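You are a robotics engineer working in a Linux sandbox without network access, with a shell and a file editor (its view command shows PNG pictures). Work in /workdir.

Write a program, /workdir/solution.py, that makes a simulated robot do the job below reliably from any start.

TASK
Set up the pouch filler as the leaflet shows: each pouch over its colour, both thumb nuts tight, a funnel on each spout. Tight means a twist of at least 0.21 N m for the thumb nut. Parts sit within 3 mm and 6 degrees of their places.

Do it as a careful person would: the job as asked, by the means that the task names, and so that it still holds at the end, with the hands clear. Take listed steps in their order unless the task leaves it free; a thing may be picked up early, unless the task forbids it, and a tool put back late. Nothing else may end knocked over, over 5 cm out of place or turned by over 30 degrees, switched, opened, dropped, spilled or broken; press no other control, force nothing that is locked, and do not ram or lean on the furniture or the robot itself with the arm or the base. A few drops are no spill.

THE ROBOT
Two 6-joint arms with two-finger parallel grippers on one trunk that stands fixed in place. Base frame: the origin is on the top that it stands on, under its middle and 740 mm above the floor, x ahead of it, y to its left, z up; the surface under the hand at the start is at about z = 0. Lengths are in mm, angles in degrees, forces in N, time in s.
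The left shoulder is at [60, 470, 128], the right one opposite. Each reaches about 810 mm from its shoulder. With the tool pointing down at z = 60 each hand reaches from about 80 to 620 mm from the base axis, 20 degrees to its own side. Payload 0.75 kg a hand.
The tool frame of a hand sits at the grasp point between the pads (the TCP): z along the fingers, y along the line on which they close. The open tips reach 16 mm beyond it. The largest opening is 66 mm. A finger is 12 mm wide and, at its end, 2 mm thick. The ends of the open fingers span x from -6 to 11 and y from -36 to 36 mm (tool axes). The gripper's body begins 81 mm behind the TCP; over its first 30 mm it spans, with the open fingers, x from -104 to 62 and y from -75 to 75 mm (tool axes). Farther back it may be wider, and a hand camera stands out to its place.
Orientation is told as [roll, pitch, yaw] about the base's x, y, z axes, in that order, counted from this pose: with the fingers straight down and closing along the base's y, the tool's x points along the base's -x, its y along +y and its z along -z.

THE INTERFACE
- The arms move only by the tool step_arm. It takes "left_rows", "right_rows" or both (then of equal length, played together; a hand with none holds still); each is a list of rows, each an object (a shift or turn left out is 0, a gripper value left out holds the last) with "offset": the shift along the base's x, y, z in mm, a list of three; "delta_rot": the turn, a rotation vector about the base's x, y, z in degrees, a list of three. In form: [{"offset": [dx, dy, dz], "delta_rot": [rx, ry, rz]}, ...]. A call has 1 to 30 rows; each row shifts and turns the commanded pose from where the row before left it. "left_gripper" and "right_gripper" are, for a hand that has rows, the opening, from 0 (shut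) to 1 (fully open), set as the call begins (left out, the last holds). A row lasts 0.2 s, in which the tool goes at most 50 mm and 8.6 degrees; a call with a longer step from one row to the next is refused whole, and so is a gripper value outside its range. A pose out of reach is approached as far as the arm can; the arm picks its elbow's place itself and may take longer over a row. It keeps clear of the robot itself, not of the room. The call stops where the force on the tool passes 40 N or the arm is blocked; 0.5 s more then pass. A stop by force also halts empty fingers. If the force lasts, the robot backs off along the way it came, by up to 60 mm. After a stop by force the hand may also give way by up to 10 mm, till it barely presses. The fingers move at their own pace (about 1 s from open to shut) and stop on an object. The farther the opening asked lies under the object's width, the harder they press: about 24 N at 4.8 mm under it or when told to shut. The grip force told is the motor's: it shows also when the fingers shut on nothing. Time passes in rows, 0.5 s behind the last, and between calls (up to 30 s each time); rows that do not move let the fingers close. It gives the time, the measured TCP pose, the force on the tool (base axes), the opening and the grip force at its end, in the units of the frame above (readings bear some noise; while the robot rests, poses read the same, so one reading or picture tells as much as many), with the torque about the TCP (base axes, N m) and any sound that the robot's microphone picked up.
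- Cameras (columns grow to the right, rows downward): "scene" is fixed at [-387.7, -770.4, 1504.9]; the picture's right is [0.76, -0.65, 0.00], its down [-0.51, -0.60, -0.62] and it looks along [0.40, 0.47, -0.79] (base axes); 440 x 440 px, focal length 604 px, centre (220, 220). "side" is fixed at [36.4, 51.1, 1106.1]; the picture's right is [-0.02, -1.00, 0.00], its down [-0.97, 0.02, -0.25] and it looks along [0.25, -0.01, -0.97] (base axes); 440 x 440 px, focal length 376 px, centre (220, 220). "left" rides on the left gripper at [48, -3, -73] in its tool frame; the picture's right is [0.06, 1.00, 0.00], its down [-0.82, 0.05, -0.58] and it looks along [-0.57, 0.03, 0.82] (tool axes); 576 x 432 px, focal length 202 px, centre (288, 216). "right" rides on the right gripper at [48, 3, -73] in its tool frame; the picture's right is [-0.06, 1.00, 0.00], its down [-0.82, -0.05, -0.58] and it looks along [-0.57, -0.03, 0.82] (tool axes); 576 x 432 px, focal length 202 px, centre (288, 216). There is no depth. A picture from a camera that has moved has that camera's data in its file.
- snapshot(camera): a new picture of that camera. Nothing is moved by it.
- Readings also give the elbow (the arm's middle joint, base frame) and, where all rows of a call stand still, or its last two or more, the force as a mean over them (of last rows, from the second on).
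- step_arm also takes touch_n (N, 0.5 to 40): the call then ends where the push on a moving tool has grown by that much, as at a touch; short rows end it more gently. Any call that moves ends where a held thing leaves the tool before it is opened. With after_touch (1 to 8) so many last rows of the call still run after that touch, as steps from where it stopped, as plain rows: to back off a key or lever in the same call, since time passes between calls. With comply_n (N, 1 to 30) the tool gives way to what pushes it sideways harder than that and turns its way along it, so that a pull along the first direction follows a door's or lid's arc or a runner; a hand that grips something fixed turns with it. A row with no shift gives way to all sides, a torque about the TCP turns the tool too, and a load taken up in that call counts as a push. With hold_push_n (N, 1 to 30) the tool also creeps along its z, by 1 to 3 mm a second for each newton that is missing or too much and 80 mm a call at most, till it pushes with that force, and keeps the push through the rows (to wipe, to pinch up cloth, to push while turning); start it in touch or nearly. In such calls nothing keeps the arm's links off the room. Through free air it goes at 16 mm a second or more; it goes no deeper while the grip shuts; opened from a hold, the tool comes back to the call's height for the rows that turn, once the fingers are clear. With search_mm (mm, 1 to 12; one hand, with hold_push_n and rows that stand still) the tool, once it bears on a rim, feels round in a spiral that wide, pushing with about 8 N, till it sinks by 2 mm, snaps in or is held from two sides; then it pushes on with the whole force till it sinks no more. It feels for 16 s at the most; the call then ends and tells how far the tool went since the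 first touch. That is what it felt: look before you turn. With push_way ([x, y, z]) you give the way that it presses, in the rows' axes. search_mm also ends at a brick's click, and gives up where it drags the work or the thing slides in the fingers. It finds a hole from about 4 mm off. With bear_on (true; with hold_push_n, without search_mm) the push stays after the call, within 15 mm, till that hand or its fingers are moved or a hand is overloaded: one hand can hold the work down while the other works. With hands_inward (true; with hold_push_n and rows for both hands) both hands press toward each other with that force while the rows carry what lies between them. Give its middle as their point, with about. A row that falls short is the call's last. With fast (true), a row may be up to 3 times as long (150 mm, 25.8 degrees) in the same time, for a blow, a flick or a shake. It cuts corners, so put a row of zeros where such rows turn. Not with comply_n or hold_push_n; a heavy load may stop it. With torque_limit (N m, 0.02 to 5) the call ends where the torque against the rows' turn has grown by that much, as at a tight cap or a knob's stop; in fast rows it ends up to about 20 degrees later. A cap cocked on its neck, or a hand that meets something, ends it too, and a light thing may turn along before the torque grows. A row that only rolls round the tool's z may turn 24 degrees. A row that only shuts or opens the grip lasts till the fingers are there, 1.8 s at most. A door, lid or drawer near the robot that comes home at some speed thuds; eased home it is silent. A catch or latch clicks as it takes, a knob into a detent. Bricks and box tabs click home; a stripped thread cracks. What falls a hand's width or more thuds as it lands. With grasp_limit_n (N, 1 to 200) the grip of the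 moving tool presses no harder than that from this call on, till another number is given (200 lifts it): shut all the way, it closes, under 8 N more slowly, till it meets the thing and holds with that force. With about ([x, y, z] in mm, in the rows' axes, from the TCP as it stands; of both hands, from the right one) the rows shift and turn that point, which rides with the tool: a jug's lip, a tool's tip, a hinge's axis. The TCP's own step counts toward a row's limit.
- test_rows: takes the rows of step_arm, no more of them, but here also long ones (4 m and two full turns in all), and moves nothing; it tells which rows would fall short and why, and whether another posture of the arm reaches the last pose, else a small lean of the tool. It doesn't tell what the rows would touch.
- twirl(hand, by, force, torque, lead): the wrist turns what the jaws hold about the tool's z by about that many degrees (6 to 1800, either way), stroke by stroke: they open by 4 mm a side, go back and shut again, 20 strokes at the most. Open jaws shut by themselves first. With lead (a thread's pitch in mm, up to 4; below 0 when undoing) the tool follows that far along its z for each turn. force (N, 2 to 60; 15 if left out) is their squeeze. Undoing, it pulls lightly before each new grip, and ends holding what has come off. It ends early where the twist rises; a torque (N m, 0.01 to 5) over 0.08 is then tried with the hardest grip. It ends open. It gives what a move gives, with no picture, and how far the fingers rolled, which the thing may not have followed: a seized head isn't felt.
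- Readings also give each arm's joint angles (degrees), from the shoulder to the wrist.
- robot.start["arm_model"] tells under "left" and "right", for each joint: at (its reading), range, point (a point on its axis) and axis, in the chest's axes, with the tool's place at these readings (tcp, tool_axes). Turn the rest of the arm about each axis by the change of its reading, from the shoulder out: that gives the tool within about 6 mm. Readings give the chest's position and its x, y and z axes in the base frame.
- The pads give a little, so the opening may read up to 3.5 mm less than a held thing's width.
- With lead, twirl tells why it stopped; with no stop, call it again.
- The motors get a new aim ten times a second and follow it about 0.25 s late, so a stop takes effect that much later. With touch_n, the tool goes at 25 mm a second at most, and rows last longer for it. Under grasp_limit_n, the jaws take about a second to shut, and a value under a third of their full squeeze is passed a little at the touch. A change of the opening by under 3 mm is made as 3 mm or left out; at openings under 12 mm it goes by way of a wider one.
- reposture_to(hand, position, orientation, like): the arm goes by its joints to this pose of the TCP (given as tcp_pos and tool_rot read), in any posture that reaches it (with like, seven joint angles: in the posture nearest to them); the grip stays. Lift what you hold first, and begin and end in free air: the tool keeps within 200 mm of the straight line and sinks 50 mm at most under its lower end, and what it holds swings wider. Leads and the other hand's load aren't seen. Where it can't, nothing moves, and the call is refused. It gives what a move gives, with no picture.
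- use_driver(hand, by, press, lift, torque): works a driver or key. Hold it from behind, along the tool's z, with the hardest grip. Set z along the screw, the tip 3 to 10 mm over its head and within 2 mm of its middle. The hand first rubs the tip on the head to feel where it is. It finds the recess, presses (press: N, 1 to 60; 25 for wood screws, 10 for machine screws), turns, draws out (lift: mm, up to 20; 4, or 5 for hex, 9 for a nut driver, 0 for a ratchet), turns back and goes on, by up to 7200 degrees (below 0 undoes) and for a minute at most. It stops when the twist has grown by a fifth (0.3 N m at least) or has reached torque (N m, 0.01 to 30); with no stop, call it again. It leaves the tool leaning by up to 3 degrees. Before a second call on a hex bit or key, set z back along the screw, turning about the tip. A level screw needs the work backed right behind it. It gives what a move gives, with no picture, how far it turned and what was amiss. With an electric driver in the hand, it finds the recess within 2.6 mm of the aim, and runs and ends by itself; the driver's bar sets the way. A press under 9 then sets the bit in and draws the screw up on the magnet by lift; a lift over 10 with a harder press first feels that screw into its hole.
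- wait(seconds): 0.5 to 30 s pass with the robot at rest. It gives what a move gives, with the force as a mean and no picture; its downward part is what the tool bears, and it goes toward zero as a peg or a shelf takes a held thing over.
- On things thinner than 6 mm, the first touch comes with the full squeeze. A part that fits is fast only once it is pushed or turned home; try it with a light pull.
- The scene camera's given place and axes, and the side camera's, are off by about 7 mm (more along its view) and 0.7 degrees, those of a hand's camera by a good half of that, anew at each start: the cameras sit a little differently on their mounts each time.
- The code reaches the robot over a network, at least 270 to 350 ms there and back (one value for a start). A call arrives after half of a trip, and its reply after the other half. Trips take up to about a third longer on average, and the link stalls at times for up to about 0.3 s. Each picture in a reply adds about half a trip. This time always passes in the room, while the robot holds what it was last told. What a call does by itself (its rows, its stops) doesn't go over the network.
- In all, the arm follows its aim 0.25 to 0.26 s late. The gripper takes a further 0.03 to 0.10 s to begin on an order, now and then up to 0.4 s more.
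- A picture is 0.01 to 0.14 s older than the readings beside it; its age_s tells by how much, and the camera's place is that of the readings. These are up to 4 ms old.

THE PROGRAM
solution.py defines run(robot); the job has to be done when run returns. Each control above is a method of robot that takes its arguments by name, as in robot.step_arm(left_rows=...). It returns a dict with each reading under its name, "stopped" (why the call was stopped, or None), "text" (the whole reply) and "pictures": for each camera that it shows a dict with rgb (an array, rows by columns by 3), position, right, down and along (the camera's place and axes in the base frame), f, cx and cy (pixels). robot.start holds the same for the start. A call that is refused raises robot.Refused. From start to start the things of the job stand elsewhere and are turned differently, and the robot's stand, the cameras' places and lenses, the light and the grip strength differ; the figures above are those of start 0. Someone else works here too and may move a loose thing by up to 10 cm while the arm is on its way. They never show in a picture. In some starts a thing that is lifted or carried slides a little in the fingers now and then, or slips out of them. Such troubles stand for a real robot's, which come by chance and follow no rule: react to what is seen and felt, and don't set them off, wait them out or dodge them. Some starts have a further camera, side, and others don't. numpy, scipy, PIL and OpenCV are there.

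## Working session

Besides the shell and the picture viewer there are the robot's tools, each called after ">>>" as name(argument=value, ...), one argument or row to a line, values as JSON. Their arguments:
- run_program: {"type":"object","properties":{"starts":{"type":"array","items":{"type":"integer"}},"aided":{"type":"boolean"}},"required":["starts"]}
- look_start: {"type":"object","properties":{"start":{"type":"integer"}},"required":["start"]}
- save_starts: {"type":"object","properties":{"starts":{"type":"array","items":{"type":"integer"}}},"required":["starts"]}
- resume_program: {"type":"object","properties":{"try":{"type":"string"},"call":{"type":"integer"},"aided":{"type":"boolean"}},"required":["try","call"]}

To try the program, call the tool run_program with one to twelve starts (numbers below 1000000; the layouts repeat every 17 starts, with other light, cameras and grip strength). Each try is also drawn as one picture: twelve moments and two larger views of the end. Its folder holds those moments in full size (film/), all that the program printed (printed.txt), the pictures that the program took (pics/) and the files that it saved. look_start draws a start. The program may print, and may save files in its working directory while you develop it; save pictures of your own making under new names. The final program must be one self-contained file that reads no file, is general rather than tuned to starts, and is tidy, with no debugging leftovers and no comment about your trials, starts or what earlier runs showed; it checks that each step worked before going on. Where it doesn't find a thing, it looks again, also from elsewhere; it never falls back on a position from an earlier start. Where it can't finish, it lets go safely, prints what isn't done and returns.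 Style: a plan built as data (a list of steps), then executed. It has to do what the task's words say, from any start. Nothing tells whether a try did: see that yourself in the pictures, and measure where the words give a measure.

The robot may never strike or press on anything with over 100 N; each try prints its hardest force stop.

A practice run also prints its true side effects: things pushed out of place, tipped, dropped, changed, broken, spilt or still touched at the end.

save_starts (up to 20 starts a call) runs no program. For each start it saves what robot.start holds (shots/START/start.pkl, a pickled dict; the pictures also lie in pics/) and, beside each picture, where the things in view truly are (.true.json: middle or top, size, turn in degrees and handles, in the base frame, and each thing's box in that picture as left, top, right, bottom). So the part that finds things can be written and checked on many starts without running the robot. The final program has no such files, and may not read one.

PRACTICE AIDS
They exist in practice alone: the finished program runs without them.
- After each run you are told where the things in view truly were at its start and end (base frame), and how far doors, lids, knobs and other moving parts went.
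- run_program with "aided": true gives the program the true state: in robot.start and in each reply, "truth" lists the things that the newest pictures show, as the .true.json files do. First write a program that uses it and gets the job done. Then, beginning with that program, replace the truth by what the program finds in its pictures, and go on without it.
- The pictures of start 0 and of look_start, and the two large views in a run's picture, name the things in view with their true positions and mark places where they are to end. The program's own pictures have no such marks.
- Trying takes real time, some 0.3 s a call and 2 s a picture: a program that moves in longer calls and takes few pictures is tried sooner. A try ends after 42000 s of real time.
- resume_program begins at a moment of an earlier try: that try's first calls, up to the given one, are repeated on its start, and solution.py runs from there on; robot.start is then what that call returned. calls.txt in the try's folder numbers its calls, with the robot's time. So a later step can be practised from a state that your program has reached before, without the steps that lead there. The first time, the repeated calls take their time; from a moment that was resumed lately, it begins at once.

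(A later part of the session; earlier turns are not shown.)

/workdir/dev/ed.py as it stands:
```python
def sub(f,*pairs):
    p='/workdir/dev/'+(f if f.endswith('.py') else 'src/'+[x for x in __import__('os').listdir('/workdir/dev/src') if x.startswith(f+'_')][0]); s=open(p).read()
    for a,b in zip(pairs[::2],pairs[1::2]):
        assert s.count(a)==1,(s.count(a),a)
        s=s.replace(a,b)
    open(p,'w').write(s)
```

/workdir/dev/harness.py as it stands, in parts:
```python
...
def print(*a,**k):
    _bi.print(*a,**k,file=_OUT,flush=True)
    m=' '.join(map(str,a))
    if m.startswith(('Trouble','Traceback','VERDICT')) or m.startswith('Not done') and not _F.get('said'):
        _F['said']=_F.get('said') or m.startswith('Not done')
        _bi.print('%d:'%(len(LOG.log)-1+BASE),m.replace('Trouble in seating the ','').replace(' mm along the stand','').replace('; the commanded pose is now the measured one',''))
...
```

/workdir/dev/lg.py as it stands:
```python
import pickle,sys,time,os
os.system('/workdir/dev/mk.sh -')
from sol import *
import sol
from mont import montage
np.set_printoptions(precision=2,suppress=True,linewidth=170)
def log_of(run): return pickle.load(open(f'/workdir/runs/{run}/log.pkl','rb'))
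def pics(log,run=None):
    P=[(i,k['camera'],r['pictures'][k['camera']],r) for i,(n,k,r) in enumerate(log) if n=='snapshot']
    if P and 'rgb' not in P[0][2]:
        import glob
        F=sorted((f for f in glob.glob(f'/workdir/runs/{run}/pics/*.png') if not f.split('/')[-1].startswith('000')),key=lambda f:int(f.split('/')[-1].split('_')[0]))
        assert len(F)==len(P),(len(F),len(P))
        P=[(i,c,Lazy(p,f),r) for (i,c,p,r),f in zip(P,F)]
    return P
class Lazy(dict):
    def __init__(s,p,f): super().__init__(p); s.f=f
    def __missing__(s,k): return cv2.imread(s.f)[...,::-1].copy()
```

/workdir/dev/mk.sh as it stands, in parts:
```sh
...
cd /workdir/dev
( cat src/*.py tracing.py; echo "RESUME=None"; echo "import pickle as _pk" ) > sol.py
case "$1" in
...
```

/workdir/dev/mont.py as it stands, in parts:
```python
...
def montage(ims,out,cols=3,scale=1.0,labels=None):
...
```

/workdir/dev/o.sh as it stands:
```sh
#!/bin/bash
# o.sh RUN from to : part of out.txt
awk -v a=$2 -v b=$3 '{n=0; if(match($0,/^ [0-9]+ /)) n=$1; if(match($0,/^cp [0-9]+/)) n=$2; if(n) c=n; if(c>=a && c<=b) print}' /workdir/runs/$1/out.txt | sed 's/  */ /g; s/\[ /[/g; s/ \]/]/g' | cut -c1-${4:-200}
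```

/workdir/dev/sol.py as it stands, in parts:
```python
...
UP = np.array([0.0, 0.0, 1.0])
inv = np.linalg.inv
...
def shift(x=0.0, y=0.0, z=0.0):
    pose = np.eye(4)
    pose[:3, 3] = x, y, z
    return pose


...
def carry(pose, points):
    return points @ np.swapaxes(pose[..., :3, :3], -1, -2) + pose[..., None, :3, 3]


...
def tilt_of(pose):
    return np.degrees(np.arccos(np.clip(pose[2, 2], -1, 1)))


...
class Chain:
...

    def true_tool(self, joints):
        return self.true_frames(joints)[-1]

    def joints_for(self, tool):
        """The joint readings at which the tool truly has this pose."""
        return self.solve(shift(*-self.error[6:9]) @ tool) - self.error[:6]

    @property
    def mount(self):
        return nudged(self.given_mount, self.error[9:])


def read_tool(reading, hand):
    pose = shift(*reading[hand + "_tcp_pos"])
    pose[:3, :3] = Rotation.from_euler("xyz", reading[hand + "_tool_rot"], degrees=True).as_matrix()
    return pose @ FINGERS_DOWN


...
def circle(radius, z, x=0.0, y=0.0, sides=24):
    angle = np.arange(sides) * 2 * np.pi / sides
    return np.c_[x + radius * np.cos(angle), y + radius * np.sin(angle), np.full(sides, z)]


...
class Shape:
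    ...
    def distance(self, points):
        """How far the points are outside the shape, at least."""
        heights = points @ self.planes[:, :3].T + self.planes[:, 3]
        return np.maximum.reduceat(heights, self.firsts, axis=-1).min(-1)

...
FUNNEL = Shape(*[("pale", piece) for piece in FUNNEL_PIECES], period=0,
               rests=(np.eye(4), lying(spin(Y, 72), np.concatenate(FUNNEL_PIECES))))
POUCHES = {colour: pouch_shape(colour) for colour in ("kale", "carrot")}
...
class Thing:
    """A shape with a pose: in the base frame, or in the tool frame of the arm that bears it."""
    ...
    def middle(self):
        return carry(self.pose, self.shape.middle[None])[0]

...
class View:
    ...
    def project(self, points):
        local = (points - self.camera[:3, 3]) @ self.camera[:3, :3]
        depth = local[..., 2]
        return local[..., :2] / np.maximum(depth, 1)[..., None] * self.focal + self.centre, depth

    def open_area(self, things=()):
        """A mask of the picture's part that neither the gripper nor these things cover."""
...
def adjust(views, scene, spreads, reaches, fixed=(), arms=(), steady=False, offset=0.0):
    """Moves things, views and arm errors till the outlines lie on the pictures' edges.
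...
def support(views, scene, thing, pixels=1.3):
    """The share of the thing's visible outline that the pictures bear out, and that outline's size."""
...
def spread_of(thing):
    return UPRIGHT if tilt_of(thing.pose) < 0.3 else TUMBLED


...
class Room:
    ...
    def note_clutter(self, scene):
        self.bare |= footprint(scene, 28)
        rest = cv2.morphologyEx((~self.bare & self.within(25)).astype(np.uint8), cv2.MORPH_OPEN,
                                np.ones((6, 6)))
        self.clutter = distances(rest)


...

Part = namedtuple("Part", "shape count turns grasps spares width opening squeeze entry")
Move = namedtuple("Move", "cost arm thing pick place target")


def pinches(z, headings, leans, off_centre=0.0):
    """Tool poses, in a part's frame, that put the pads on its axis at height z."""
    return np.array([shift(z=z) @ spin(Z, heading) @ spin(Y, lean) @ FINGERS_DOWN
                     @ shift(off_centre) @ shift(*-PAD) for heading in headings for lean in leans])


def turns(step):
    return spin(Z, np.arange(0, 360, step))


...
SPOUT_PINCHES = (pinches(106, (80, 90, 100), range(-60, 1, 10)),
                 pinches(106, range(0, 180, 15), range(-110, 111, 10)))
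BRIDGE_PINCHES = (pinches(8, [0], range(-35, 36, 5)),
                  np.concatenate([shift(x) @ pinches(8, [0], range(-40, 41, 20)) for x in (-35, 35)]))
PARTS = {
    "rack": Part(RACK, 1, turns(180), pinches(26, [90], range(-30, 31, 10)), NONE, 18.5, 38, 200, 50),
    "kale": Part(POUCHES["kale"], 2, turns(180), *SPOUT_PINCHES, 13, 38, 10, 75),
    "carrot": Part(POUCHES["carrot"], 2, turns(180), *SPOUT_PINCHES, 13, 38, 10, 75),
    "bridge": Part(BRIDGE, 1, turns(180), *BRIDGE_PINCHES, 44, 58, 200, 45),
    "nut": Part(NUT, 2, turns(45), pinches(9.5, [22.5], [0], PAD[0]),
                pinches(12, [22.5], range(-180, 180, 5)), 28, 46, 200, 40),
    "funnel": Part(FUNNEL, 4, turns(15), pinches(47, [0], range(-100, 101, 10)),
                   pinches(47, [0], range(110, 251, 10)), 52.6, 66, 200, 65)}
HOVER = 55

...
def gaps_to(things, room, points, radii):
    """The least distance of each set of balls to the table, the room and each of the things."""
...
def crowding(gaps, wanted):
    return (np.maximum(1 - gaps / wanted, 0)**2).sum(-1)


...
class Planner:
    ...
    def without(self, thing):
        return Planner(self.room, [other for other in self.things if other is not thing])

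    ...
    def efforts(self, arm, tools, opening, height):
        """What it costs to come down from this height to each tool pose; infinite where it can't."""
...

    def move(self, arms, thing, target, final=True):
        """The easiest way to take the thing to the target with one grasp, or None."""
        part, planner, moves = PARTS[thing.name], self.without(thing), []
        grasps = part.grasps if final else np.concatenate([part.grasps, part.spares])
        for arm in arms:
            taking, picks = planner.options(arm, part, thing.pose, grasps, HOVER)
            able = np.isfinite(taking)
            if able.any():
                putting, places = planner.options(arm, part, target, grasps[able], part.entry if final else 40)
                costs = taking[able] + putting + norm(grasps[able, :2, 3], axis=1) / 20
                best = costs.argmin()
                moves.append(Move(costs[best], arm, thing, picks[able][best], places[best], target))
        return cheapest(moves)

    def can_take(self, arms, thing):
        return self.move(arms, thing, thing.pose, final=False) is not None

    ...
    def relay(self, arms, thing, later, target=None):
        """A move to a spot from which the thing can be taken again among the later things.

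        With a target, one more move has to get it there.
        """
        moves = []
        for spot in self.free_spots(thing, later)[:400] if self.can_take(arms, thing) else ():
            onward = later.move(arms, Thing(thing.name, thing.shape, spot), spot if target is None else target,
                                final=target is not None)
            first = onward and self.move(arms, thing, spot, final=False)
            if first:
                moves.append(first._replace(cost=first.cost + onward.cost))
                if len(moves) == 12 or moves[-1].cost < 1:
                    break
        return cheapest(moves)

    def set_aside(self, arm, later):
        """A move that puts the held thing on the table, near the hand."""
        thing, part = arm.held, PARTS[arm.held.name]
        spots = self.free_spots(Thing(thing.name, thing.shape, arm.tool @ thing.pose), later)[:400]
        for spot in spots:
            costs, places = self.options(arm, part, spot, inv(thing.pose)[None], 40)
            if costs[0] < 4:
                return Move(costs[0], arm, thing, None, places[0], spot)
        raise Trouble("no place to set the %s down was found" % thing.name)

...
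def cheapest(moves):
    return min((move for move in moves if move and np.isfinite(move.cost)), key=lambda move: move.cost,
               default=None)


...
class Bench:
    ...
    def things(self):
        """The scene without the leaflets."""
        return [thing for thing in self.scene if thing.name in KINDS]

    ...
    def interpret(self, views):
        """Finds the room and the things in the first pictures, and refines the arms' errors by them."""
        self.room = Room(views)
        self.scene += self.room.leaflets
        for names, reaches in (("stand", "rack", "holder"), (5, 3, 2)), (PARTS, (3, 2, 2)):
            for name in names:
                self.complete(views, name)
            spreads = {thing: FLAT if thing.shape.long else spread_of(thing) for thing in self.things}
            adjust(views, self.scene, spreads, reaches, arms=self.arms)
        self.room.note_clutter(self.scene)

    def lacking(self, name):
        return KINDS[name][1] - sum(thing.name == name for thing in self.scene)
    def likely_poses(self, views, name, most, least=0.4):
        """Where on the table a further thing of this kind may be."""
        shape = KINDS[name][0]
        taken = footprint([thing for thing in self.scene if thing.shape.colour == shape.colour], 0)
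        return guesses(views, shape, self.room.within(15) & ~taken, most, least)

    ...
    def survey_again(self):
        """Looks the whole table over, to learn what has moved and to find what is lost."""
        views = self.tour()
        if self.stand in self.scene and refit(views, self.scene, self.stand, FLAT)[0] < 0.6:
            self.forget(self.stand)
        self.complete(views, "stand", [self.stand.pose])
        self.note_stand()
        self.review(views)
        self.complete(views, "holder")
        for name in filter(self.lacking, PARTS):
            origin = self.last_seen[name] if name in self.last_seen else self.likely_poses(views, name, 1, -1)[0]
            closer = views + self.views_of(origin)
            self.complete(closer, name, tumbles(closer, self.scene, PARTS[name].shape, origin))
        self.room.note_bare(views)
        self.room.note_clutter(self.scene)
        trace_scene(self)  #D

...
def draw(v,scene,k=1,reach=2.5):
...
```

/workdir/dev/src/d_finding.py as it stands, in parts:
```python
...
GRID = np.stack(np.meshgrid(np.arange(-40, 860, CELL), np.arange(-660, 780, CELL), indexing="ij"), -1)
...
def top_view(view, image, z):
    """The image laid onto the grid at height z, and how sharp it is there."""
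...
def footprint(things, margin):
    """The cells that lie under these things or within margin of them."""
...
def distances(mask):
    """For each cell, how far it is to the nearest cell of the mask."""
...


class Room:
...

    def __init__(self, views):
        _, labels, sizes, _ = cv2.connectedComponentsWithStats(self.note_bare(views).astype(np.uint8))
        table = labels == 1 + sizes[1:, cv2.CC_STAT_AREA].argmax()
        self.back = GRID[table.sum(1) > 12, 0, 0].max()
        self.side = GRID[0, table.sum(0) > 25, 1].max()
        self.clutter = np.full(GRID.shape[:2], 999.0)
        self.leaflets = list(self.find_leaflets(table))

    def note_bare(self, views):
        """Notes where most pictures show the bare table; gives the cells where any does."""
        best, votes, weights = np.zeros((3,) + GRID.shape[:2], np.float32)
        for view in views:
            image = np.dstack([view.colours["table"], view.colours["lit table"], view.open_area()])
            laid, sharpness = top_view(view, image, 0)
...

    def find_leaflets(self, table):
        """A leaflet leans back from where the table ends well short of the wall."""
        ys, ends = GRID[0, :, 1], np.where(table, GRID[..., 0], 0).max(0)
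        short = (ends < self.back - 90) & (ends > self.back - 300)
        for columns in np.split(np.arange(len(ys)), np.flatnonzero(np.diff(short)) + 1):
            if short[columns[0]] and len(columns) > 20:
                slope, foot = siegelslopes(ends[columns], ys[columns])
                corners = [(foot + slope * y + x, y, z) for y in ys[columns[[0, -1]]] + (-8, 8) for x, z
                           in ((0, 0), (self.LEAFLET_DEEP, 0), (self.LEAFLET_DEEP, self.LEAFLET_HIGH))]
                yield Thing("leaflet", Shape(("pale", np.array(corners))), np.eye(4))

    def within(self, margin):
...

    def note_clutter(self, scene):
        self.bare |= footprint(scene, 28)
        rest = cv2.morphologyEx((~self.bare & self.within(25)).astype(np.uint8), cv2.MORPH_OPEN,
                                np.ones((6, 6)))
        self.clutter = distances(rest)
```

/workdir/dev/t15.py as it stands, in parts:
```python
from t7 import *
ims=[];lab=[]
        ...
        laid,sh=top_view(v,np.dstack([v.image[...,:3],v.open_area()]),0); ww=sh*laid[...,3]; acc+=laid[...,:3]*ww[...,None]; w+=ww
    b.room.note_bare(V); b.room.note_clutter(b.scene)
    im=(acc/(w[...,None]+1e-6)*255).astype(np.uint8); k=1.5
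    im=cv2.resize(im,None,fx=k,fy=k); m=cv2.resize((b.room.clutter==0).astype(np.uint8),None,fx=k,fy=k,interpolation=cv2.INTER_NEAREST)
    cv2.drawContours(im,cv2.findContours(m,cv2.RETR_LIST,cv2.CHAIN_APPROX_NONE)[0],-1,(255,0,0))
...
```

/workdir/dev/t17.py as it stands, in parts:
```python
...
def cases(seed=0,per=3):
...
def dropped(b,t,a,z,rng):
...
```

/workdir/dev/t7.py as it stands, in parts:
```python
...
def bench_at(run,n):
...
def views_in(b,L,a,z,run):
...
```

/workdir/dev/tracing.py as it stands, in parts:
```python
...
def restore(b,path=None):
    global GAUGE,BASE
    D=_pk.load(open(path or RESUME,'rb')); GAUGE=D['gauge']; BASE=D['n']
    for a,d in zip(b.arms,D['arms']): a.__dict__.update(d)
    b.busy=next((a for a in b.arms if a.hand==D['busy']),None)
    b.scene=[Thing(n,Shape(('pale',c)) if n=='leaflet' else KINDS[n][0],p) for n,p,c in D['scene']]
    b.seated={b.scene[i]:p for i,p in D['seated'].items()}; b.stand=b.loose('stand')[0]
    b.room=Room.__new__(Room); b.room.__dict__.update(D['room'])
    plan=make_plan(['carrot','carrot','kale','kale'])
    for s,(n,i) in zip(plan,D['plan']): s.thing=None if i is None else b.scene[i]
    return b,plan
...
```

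View /workdir/v/a.png

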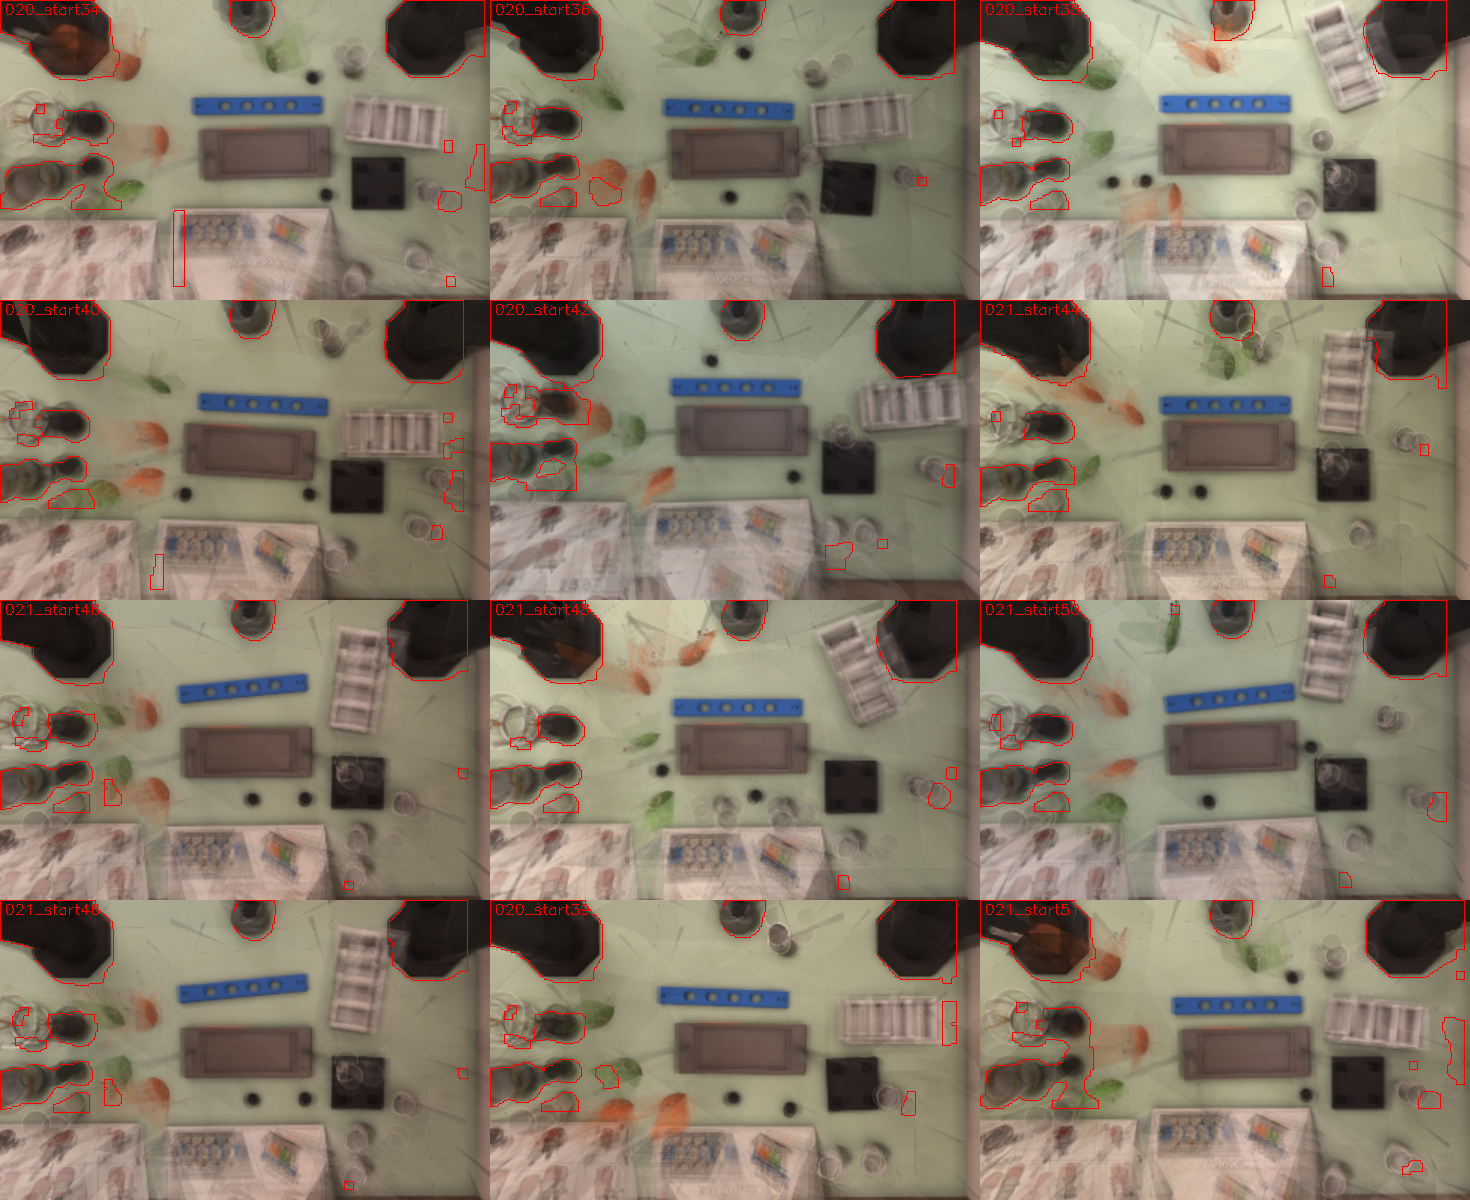

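```bash
cd /workdir/dev; python3 - <<'E'
from ed import sub
s=open('src/d_finding.py').read()
old=s[s.index('    def __init__(self, views):\n        _, labels'):s.index('    def find_leaflets')]
new='''    def __init__(self, views):
        seen = np.zeros(GRID.shape[:2], np.uint8)
        for view in views:
            laid, sharpness = top_view(view, np.dstack([view.colours["table"], view.open_area()]), 0)
            seen |= (laid[..., 0] > 0.7) & (sharpness * laid[..., 1] > 0.08)
        _, labels, sizes, _ = cv2.connectedComponentsWithStats(seen)
        table = labels == 1 + sizes[1:, cv2.CC_STAT_AREA].argmax()
        self.back = GRID[table.sum(1) > 12, 0, 0].max()
        self.side = GRID[0, table.sum(0) > 25, 1].max()
        self.leaflets = list(self.find_leaflets(table))
        self.clutter, self.bare, self.lasting = np.full(GRID.shape[:2], 999.0), table, None

'''
old2=s[s.index('    def note_clutter'):]
new2='''    def note_clutter(self, views, scene):
        """Notes what covers the table, or dims it as clear plastic does, and is none of the things.

        The first clutter stays noted, since a fallen part may later lie too close to tell it apart.
        """
        votes, weights = np.zeros((2,) + GRID.shape, np.float32)
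        for view in views:
            image = np.dstack([view.colours["table"], view.colours["lit table"], view.open_area(scene)])
            laid, sharpness = top_view(view, image, 0)
            weights += sharpness[..., None] * laid[..., 2:]
            votes += sharpness[..., None] * laid[..., 2:] * laid[..., :2]
        known = footprint(scene, 24)
        self.bare = (votes > 0.45 * weights + 0.01)[..., 0] | known
        others = (votes < 0.45 * weights - 0.01) & (self.within(25) & ~known)[..., None]
        covered, dim = cv2.split(cv2.morphologyEx(others.astype(np.uint8), cv2.MORPH_OPEN, np.ones((5, 5))))
        clutter = distances(dim & (distances(covered) < 100)) - 4
        self.lasting = clutter if self.lasting is None else self.lasting
        self.clutter = np.minimum(clutter, self.lasting)
'''
sub('d',old,new,old2,new2)
sub('g','self.room.note_clutter(self.scene)\n\n    def lacking','self.room.note_clutter(views, self.scene)\n\n    def lacking','''        self.room.note_bare(views)
        self.room.note_clutter(self.scene)
''','''        self.room.note_clutter(views, self.scene)
''')
sub('tracing.py',"b.room.__dict__.update(D['room'])","b.room.lasting=None; b.room.__dict__.update(D['room'])")
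E
sed -i "s/b.room.note_bare(V); b.room.note_clutter(b.scene)/b.room.note_clutter(V,b.scene)/; s/b.room.clutter==0/b.room.clutter<=0/" t15.py; python3 t15.py && echo ok
```

```text
ok
```

View /workdir/v/a.png

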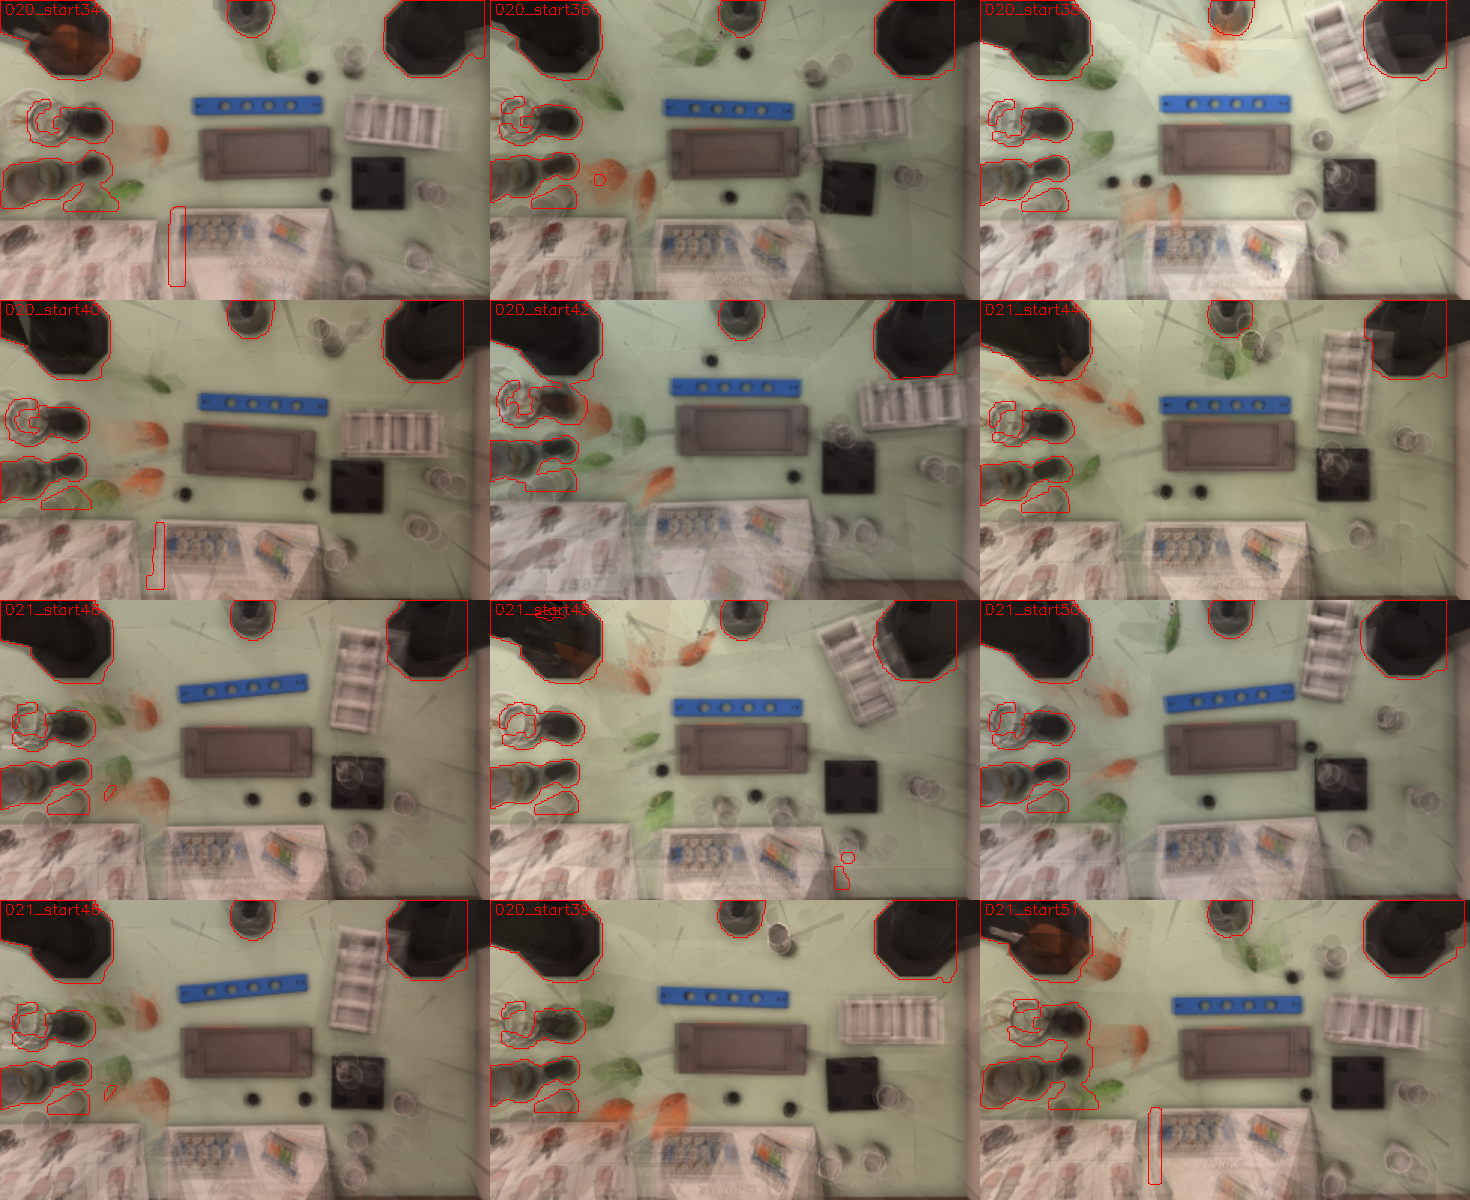

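```bash
cd /workdir/dev; python3 - <<'E'
from ed import sub
sub('d','footprint(scene, 24)','footprint(scene, 28)','np.ones((5, 5))))','np.ones((6, 6))))')
# ---- planning
sub('e','''Move = namedtuple("Move", "cost arm thing pick place target")
''','''Move = namedtuple("Move", "purpose cost arm thing pick place target opening")
''',
'''Part = namedtuple("Part", "shape count turns grasps spares width opening squeeze entry")''',
'''Part = namedtuple("Part", "shape count turns grasps spares widths opening squeeze entry")''',
'''np.concatenate([shift(x) @ pinches(8, [0], range(-40, 41, 20)) for x in (-35, 35)]))
''','''np.concatenate([shift(x) @ pinches(8, [0], range(-40, 41, 20)) for x in (-35, 35)]))
FUNNEL_PINCHES = (pinches(47, [0], range(-100, 101, 10)),
                  np.r_[pinches(47, [0], range(110, 251, 10)), pinches(13, [0], range(85, 276, 15))])
''',
'NONE, 18.5, 38, 200, 50)','NONE, [18.5], 38, 200, 50)',
'''    "kale": Part(POUCHES["kale"], 2, turns(180), *SPOUT_PINCHES, 13, 38, 10, 75),
    "carrot": Part(POUCHES["carrot"], 2, turns(180), *SPOUT_PINCHES, 13, 38, 10, 75),
''','''    "kale": Part(POUCHES["kale"], 2, turns(180), *SPOUT_PINCHES, [13], 38, 10, 75),
    "carrot": Part(POUCHES["carrot"], 2, turns(180), *SPOUT_PINCHES, [13], 38, 10, 75),
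''','*BRIDGE_PINCHES, 44, 58','*BRIDGE_PINCHES, [44], 58','5)), 28, 46','5)), [28], 46',
'''    "funnel": Part(FUNNEL, 4, turns(15), pinches(47, [0], range(-100, 101, 10)),
                   pinches(47, [0], range(110, 251, 10)), 52.6, 66, 200, 65)}
''','''    "funnel": Part(FUNNEL, 4, turns(15), *FUNNEL_PINCHES, [52.6, 31.6], 66, 200, 65)}
FINGERTIP_TOUCHES = pinches(6, range(0, 360, 30), (-40, -20, 0, 20))
''',
'''    def move(self, arms, thing, target, final=True):
        """The easiest way to take the thing to the target with one grasp, or None."""
        part, planner, moves = PARTS[thing.name], self.without(thing), []
        grasps = part.grasps if final else np.concatenate([part.grasps, part.spares])
''','''    def move(self, arms, thing, target, purpose="seat"):
        """The easiest way to take the thing to the target with one grasp, or None."""
        part, planner, moves = PARTS[thing.name], self.without(thing), []
        grasps, entry = (part.grasps, part.entry) if purpose == "seat" else (np.r_[part.grasps, part.spares], 40)
''','part.entry if final else 40)','entry)',
'''                moves.append(Move(costs[best], arm, thing, picks[able][best], places[best], target))
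''','''                moves.append(Move(purpose, costs[best], arm, thing, picks[able][best], places[best], target,
                                  part.opening))
''','thing.pose, final=False)','thing.pose, "relay")',
'''            onward = later.move(arms, Thing(thing.name, thing.shape, spot), spot if target is None else target,
                                final=target is not None)
            first = onward and self.move(arms, thing, spot, final=False)
''','''            waiting = Thing(thing.name, thing.shape, spot)
            onward = later.move(arms, waiting, *(spot, "relay") if target is None else (target, "seat"))
            first = onward and self.move(arms, thing, spot, "relay")
''',
'''                return Move(costs[0], arm, thing, None, places[0], spot)
''','''                return Move("relay", costs[0], arm, thing, None, places[0], spot, part.opening)
''',
'''    def set_aside(self''','''    def drag(self, arms, thing):
        """A move that draws a thing out into the open with the shut fingertips on its top, or None."""
        planner, skin, moves = self.without(thing), carry(thing.pose, thing.shape.skin), []
        ways = np.r_[circle(45, 0, sides=12), circle(80, 0, sides=12)]
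        gaps = gaps_to(planner.things, self.room, skin + np.linspace(0, ways, 6)[:, :, None], 0)[..., 1:]
        free = (gaps > np.minimum(gaps[0] - 2, 3)).all((0, 2))
        for way, crowded in zip(ways[free], crowding(gaps[-1, free], 60)):
            target = shift(*way) @ thing.pose
            stuck = not planner.can_take(arms, Thing(thing.name, thing.shape, target))
            picks = np.concatenate([shift(*top) @ FINGERTIP_TOUCHES for top in thing.tops])
            for arm in arms:
                costs = sum(planner.efforts(arm, shift(*way * share) @ picks, 0, HOVER) for share in (0, 0.5, 1))
                pick = picks[costs.argmin()]
                moves.append(Move("drag", costs.min() / 3 + crowded + 5 * stuck, arm, thing, pick,
                                  shift(*way) @ pick, target, 0))
        return cheapest(moves)

    def set_aside(self''')
sub('b','''    @property
    def pivot(self):''','''    @property
    def tops(self):
        """The points of its upper side over its middle and, if it is long, toward its ends."""
        along = self.pose[:3, X] * self.shape.radius * np.array([[0], [0.7], [-0.7]])[:1 + 2 * self.shape.long]
        columns = (self.middle + along)[:, None] + np.outer(np.arange(60, -20, -0.5), UP)
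        first = (self.shape.distance(carry(inv(self.pose), columns)) < 0).argmax(1)
        return columns[np.arange(len(first)), first]

    @property
    def pivot(self):''')
E
cat > t19.py <<'E'
from t17 import *
C=collections.defaultdict(collections.Counter); tt=[]
for run,b,plan,t,a,z,rng in cases():
  for _ in range(3):
    if not dropped(b,t,a,z,rng): continue
    pl=b.planner; nm='pouch' if t.name in POUCHES else t.name
    if pl.can_take(b.arms,t): C[nm]['ok']+=1; continue
    t0=time.time(); m=pl.drag(b.arms,t); tt.append(time.time()-t0)
    if m:
        ok=pl.without(t).can_take(b.arms,Thing(t.name,t.shape,m.target)); C[nm]['drag' if ok else 'drag-stuck']+=1
        if not ok: print('stuck',run,nm,t.middle.round(),t.pose[:3,2],m.cost,(m.place-m.pick)[:3,3])
    else: C[nm]['none']+=1; print('none',run,nm,t.middle.round(),t.pose[:3,2],b.stand.middle.round())
for k,v in C.items(): print(k,dict(v))
print(np.mean(tt),max(tt))
E
time python3 t19.py
```

```text
stuck 020_start35 pouch [ 359. -231.   14.] [-0.2   0.97 -0.14] 8.54265792046225 [45.  0.  0.]
none 020_start36 pouch [253. -95.  14.] [-0.32  0.94 -0.14] [364.  -9.  70.]
none 020_start36 pouch [ 367. -241.   14.] [ 0.31  0.94 -0.14] [364.  -9.  70.]
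stuck 020_start38 funnel [420. 214.  21.] [-0.31 -0.9   0.31] 8.019001828879233 [-45.   0.   0.]
stuck 020_start40 pouch [493. -62.  14.] [ 0.87 -0.47 -0.14] 8.278357354565701 [  0. -45.   0.]
stuck 020_start42 rack [385. 486.  20.] [0. 0. 1.] 6.788749700693023 [ 38.97 -22.5    0.  ]
none 021_start48 pouch [ 238. -176.   14.] [ 0.68  0.72 -0.14] [353.  12.  70.]
none 021_start51 pouch [224. 128.  14.] [-0.59  0.8  -0.14] [363.  47.  70.]
stuck 021_start51 funnel [509. 260.  21.] [0.88 0.36 0.31] 6.805746129034837 [80.  0.  0.]
none 021_start53 pouch [111.  16.  14.] [-0.69 -0.71 -0.14] [364. -10.  70.]
rack {'ok': 70, 'drag-stuck': 1}
pouch {'ok': 224, 'drag': 34, 'drag-stuck': 2, 'none': 5}
bridge {'ok': 47, 'drag': 7}
nut {'ok': 112, 'drag': 2}
funnel {'ok': 171, 'drag': 25, 'drag-stuck': 2}
0.981035373149774 6.862448692321777
real	1m56.969s
user	3m16.941s
sys	0m0.792s
```

```bash
cd /workdir/dev; ./o.sh 021_start46 200 560 200 | grep -v "approach\|seat \|pick\|put_down" | cut -c1-260; cat > t15.py <<'E'
from t7 import *
run='021_start46'
b,L=bench_at(run,418); V=views_in(b,L,419,482,run); print(len(V))
T=[t for t in L[480][2].get('truth') or L[479][2]['truth'] if 'pouch' in t['name']]; print([(t['name'][6:12],t['centre'],t['tilt'],t['yaw']) for t in T])
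P=b.likely_poses(V,'kale',4,.2)
for p in P:
    t=Thing('kale',POUCHES['kale'],p); print(t.middle.round(),round(tilt_of(p)),p[:3,2],end=' ')
    adjust(V,b.scene,{t:spread_of(t)},(8,5,3,2),steady=True); print(t.middle.round(),t.pose[:3,2],support(V,b.scene,t),carry(t.pose,t.shape.corners)[:,2].min())
    if p is P[0]: t0=t
W=sorted(V,key=lambda v:-support([v],b.scene,t0)[1])[:6]; ims=[]
for v in W:
    c=v.project(t0.middle[None])[0][0].astype(int); im=draw(v,[t0],3,4); x,y=np.clip(c*3-(220,170),0,(1728-440,1296-340)); ims.append(im[y:y+340,x:x+440])
montage(ims,'/workdir/v/a.png',3,1)
E
python3 t15.py
```

```text
 gripped 11.2 [0.5 -0.2 -0.3] 9.3
Trouble in seating the kale at +86 mm along the stand: INJECTED drop of kale at [265. -260. 179.]
 survey kale [406. -312. 60.] 0.06/401
 survey carrot [474. -224. 60.] 0.11/409
scene bri[195 -14] sta[362 -1] hol[443 289] car[261 -258] nut[483 150] fun[400 249] fun[483 401] fun[565 294] fun[650 290] nut[239 -56]T177 kal[444 -394]T98 car[525 -234]T90 gauge [4.5 4.2]
cp 295 RELAY kale right 4.0 [440. -442.] [83. -196.] lean 12>12 tilt 98>98
 gripped 11.7 [2.3 0.9 1.5] 8.7
cp 333 STEP kale right 3.5 [76. -192.] [361. 76.] lean 37>60 tilt 97>0
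 gripped 11.2 [-1.1 -1.5 -0.9] 9.3
 over [-0.1 0.1 39.2] z4 [0.3 -0.3 5.7] end [-0.1 -0.1 1.5 0. 0.1 -0.]
 375 measure stand s0.06/16 e[0. 0. -0.8] y0.3 t0.0/0 kale s0.93/43 e[-1.1 0.6 -0.6] y0.1 t0.0/0 slip [0.8 1.5 0.1 -0.1 0.1 0.1]
 result [1.3 0.1 0.4 -0. 0. 6.8]
cp 376 STEP kale left 0.1 [362. 83.] [361. 83.] lean 10>10 tilt 0>0
 gripped 10.9 [0.8 1.1 0.8] 9.2
 over [-0.5 0.7 42.7] z4 [0.7 -0.3 3.7] end [-0.3 0.3 2.3 -0.1 -0.1 -0.3]
 417 measure rack s0.95/47 e[-2. 0. 0.1] y0.3 t0.0/0 kale s0.90/35 e[-2.2 0.5 -1.3] y0.3 t0.0/0 slip [-1.7 -0.4 0.2 0.1 -0.3 0.1]
 result [1.2 1. -0.3 -0. -0. 1.]
cp 418 Trouble in seating the kale at +28 mm along the stand: no loose kale was found
scene bri[195 -14] sta[361 -1] hol[443 290] car[262 -258] nut[483 150] fun[400 249] fun[483 401] fun[565 294] fun[651 289] nut[239 -56]T177 car[525 -234]T90 gauge [4.5 4.4]
cp 482 Trouble in seating the kale at +28 mm along the stand: no loose kale was found
scene bri[195 -14] sta[362 -1] hol[443 290] car[262 -258] nut[483 150] fun[400 249] fun[483 401] fun[565 294] fun[650 289] nut[239 -56]T177 car[525 -234]T91 kal[396 -274]T98 gauge [4.5 4.1]
cp 547 RELAY kale right 3.6 [356. -273.] [445. -379.] lean 12>12 tilt 98>98
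 gripped 11.4 [-0.1 -1.5 -1.3] 7.2
29
[('rack', [359.0, -5.0, 28.0], 0, -90.0), ('kale p', [391.0, -277.0, 15.0], 99, 87.0), ('kale p', [360.0, 81.0, 72.0], 0, -179.0), ('carrot', [257.0, -261.0, 60.0], 0, 12.0), ('carrot', [520.0, -238.0, 18.0], 91, -90.0)]
[ 416. -276.   14.] 98 [ 0.99  0.02 -0.14] [ 417. -274.   18.] [ 0.98 -0.04  0.17] (np.float64(0.4536205837314856), np.float64(797.4841997344586)) -6.280428017268786
[ 384. -292.   14.] 98 [ 0.   -0.99 -0.14] [ 396. -290.    7.] [-0.03 -0.97 -0.23] (np.float64(0.2888946399376769), np.float64(749.6810351701552)) -11.616052997438917
[ 384. -256.   14.] 98 [-0.04  0.99 -0.14] [ 398. -257.    2.] [ 0.05  0.96 -0.28] (np.float64(0.2638549489782022), np.float64(746.5200092495705)) -18.58658183172745
[ 376. -276.   59.] 0 [0. 0. 1.] [ 375. -275.   55.] [0. 0. 1.] (np.float64(0.1445621179547643), np.float64(609.8552468657042)) -4.153400464824357
[ 440. -276.   59.] 0 [0. 0. 1.] [ 437. -275.   56.] [ 0. -0.  1.] (np.float64(0.15807528005977525), np.float64(582.7624500060167)) -2.9427912376421443
[ 404. -300.   59.] 0 [0. 0. 1.] [ 394. -300.   59.] [ 0. -0.  1.] (np.float64(0.1506064635009645), np.float64(612.2326484623297)) 0.15075268256048904
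[ 400. -248.   59.] 0 [0. 0. 1.] [ 394. -246.   63.] [-0.  0.  1.] (np.float64(0.12950541173155347), np.float64(671.6527522003196)) 3.4540706774433536
[ 452. -276.   14.] 98 [ 0.97 -0.17 -0.14] [ 429. -273.   17.] [ 0.99  0.01 -0.1 ] (np.float64(0.23510242946588697), np.float64(584.8708705519693)) 1.4292372846204096
```

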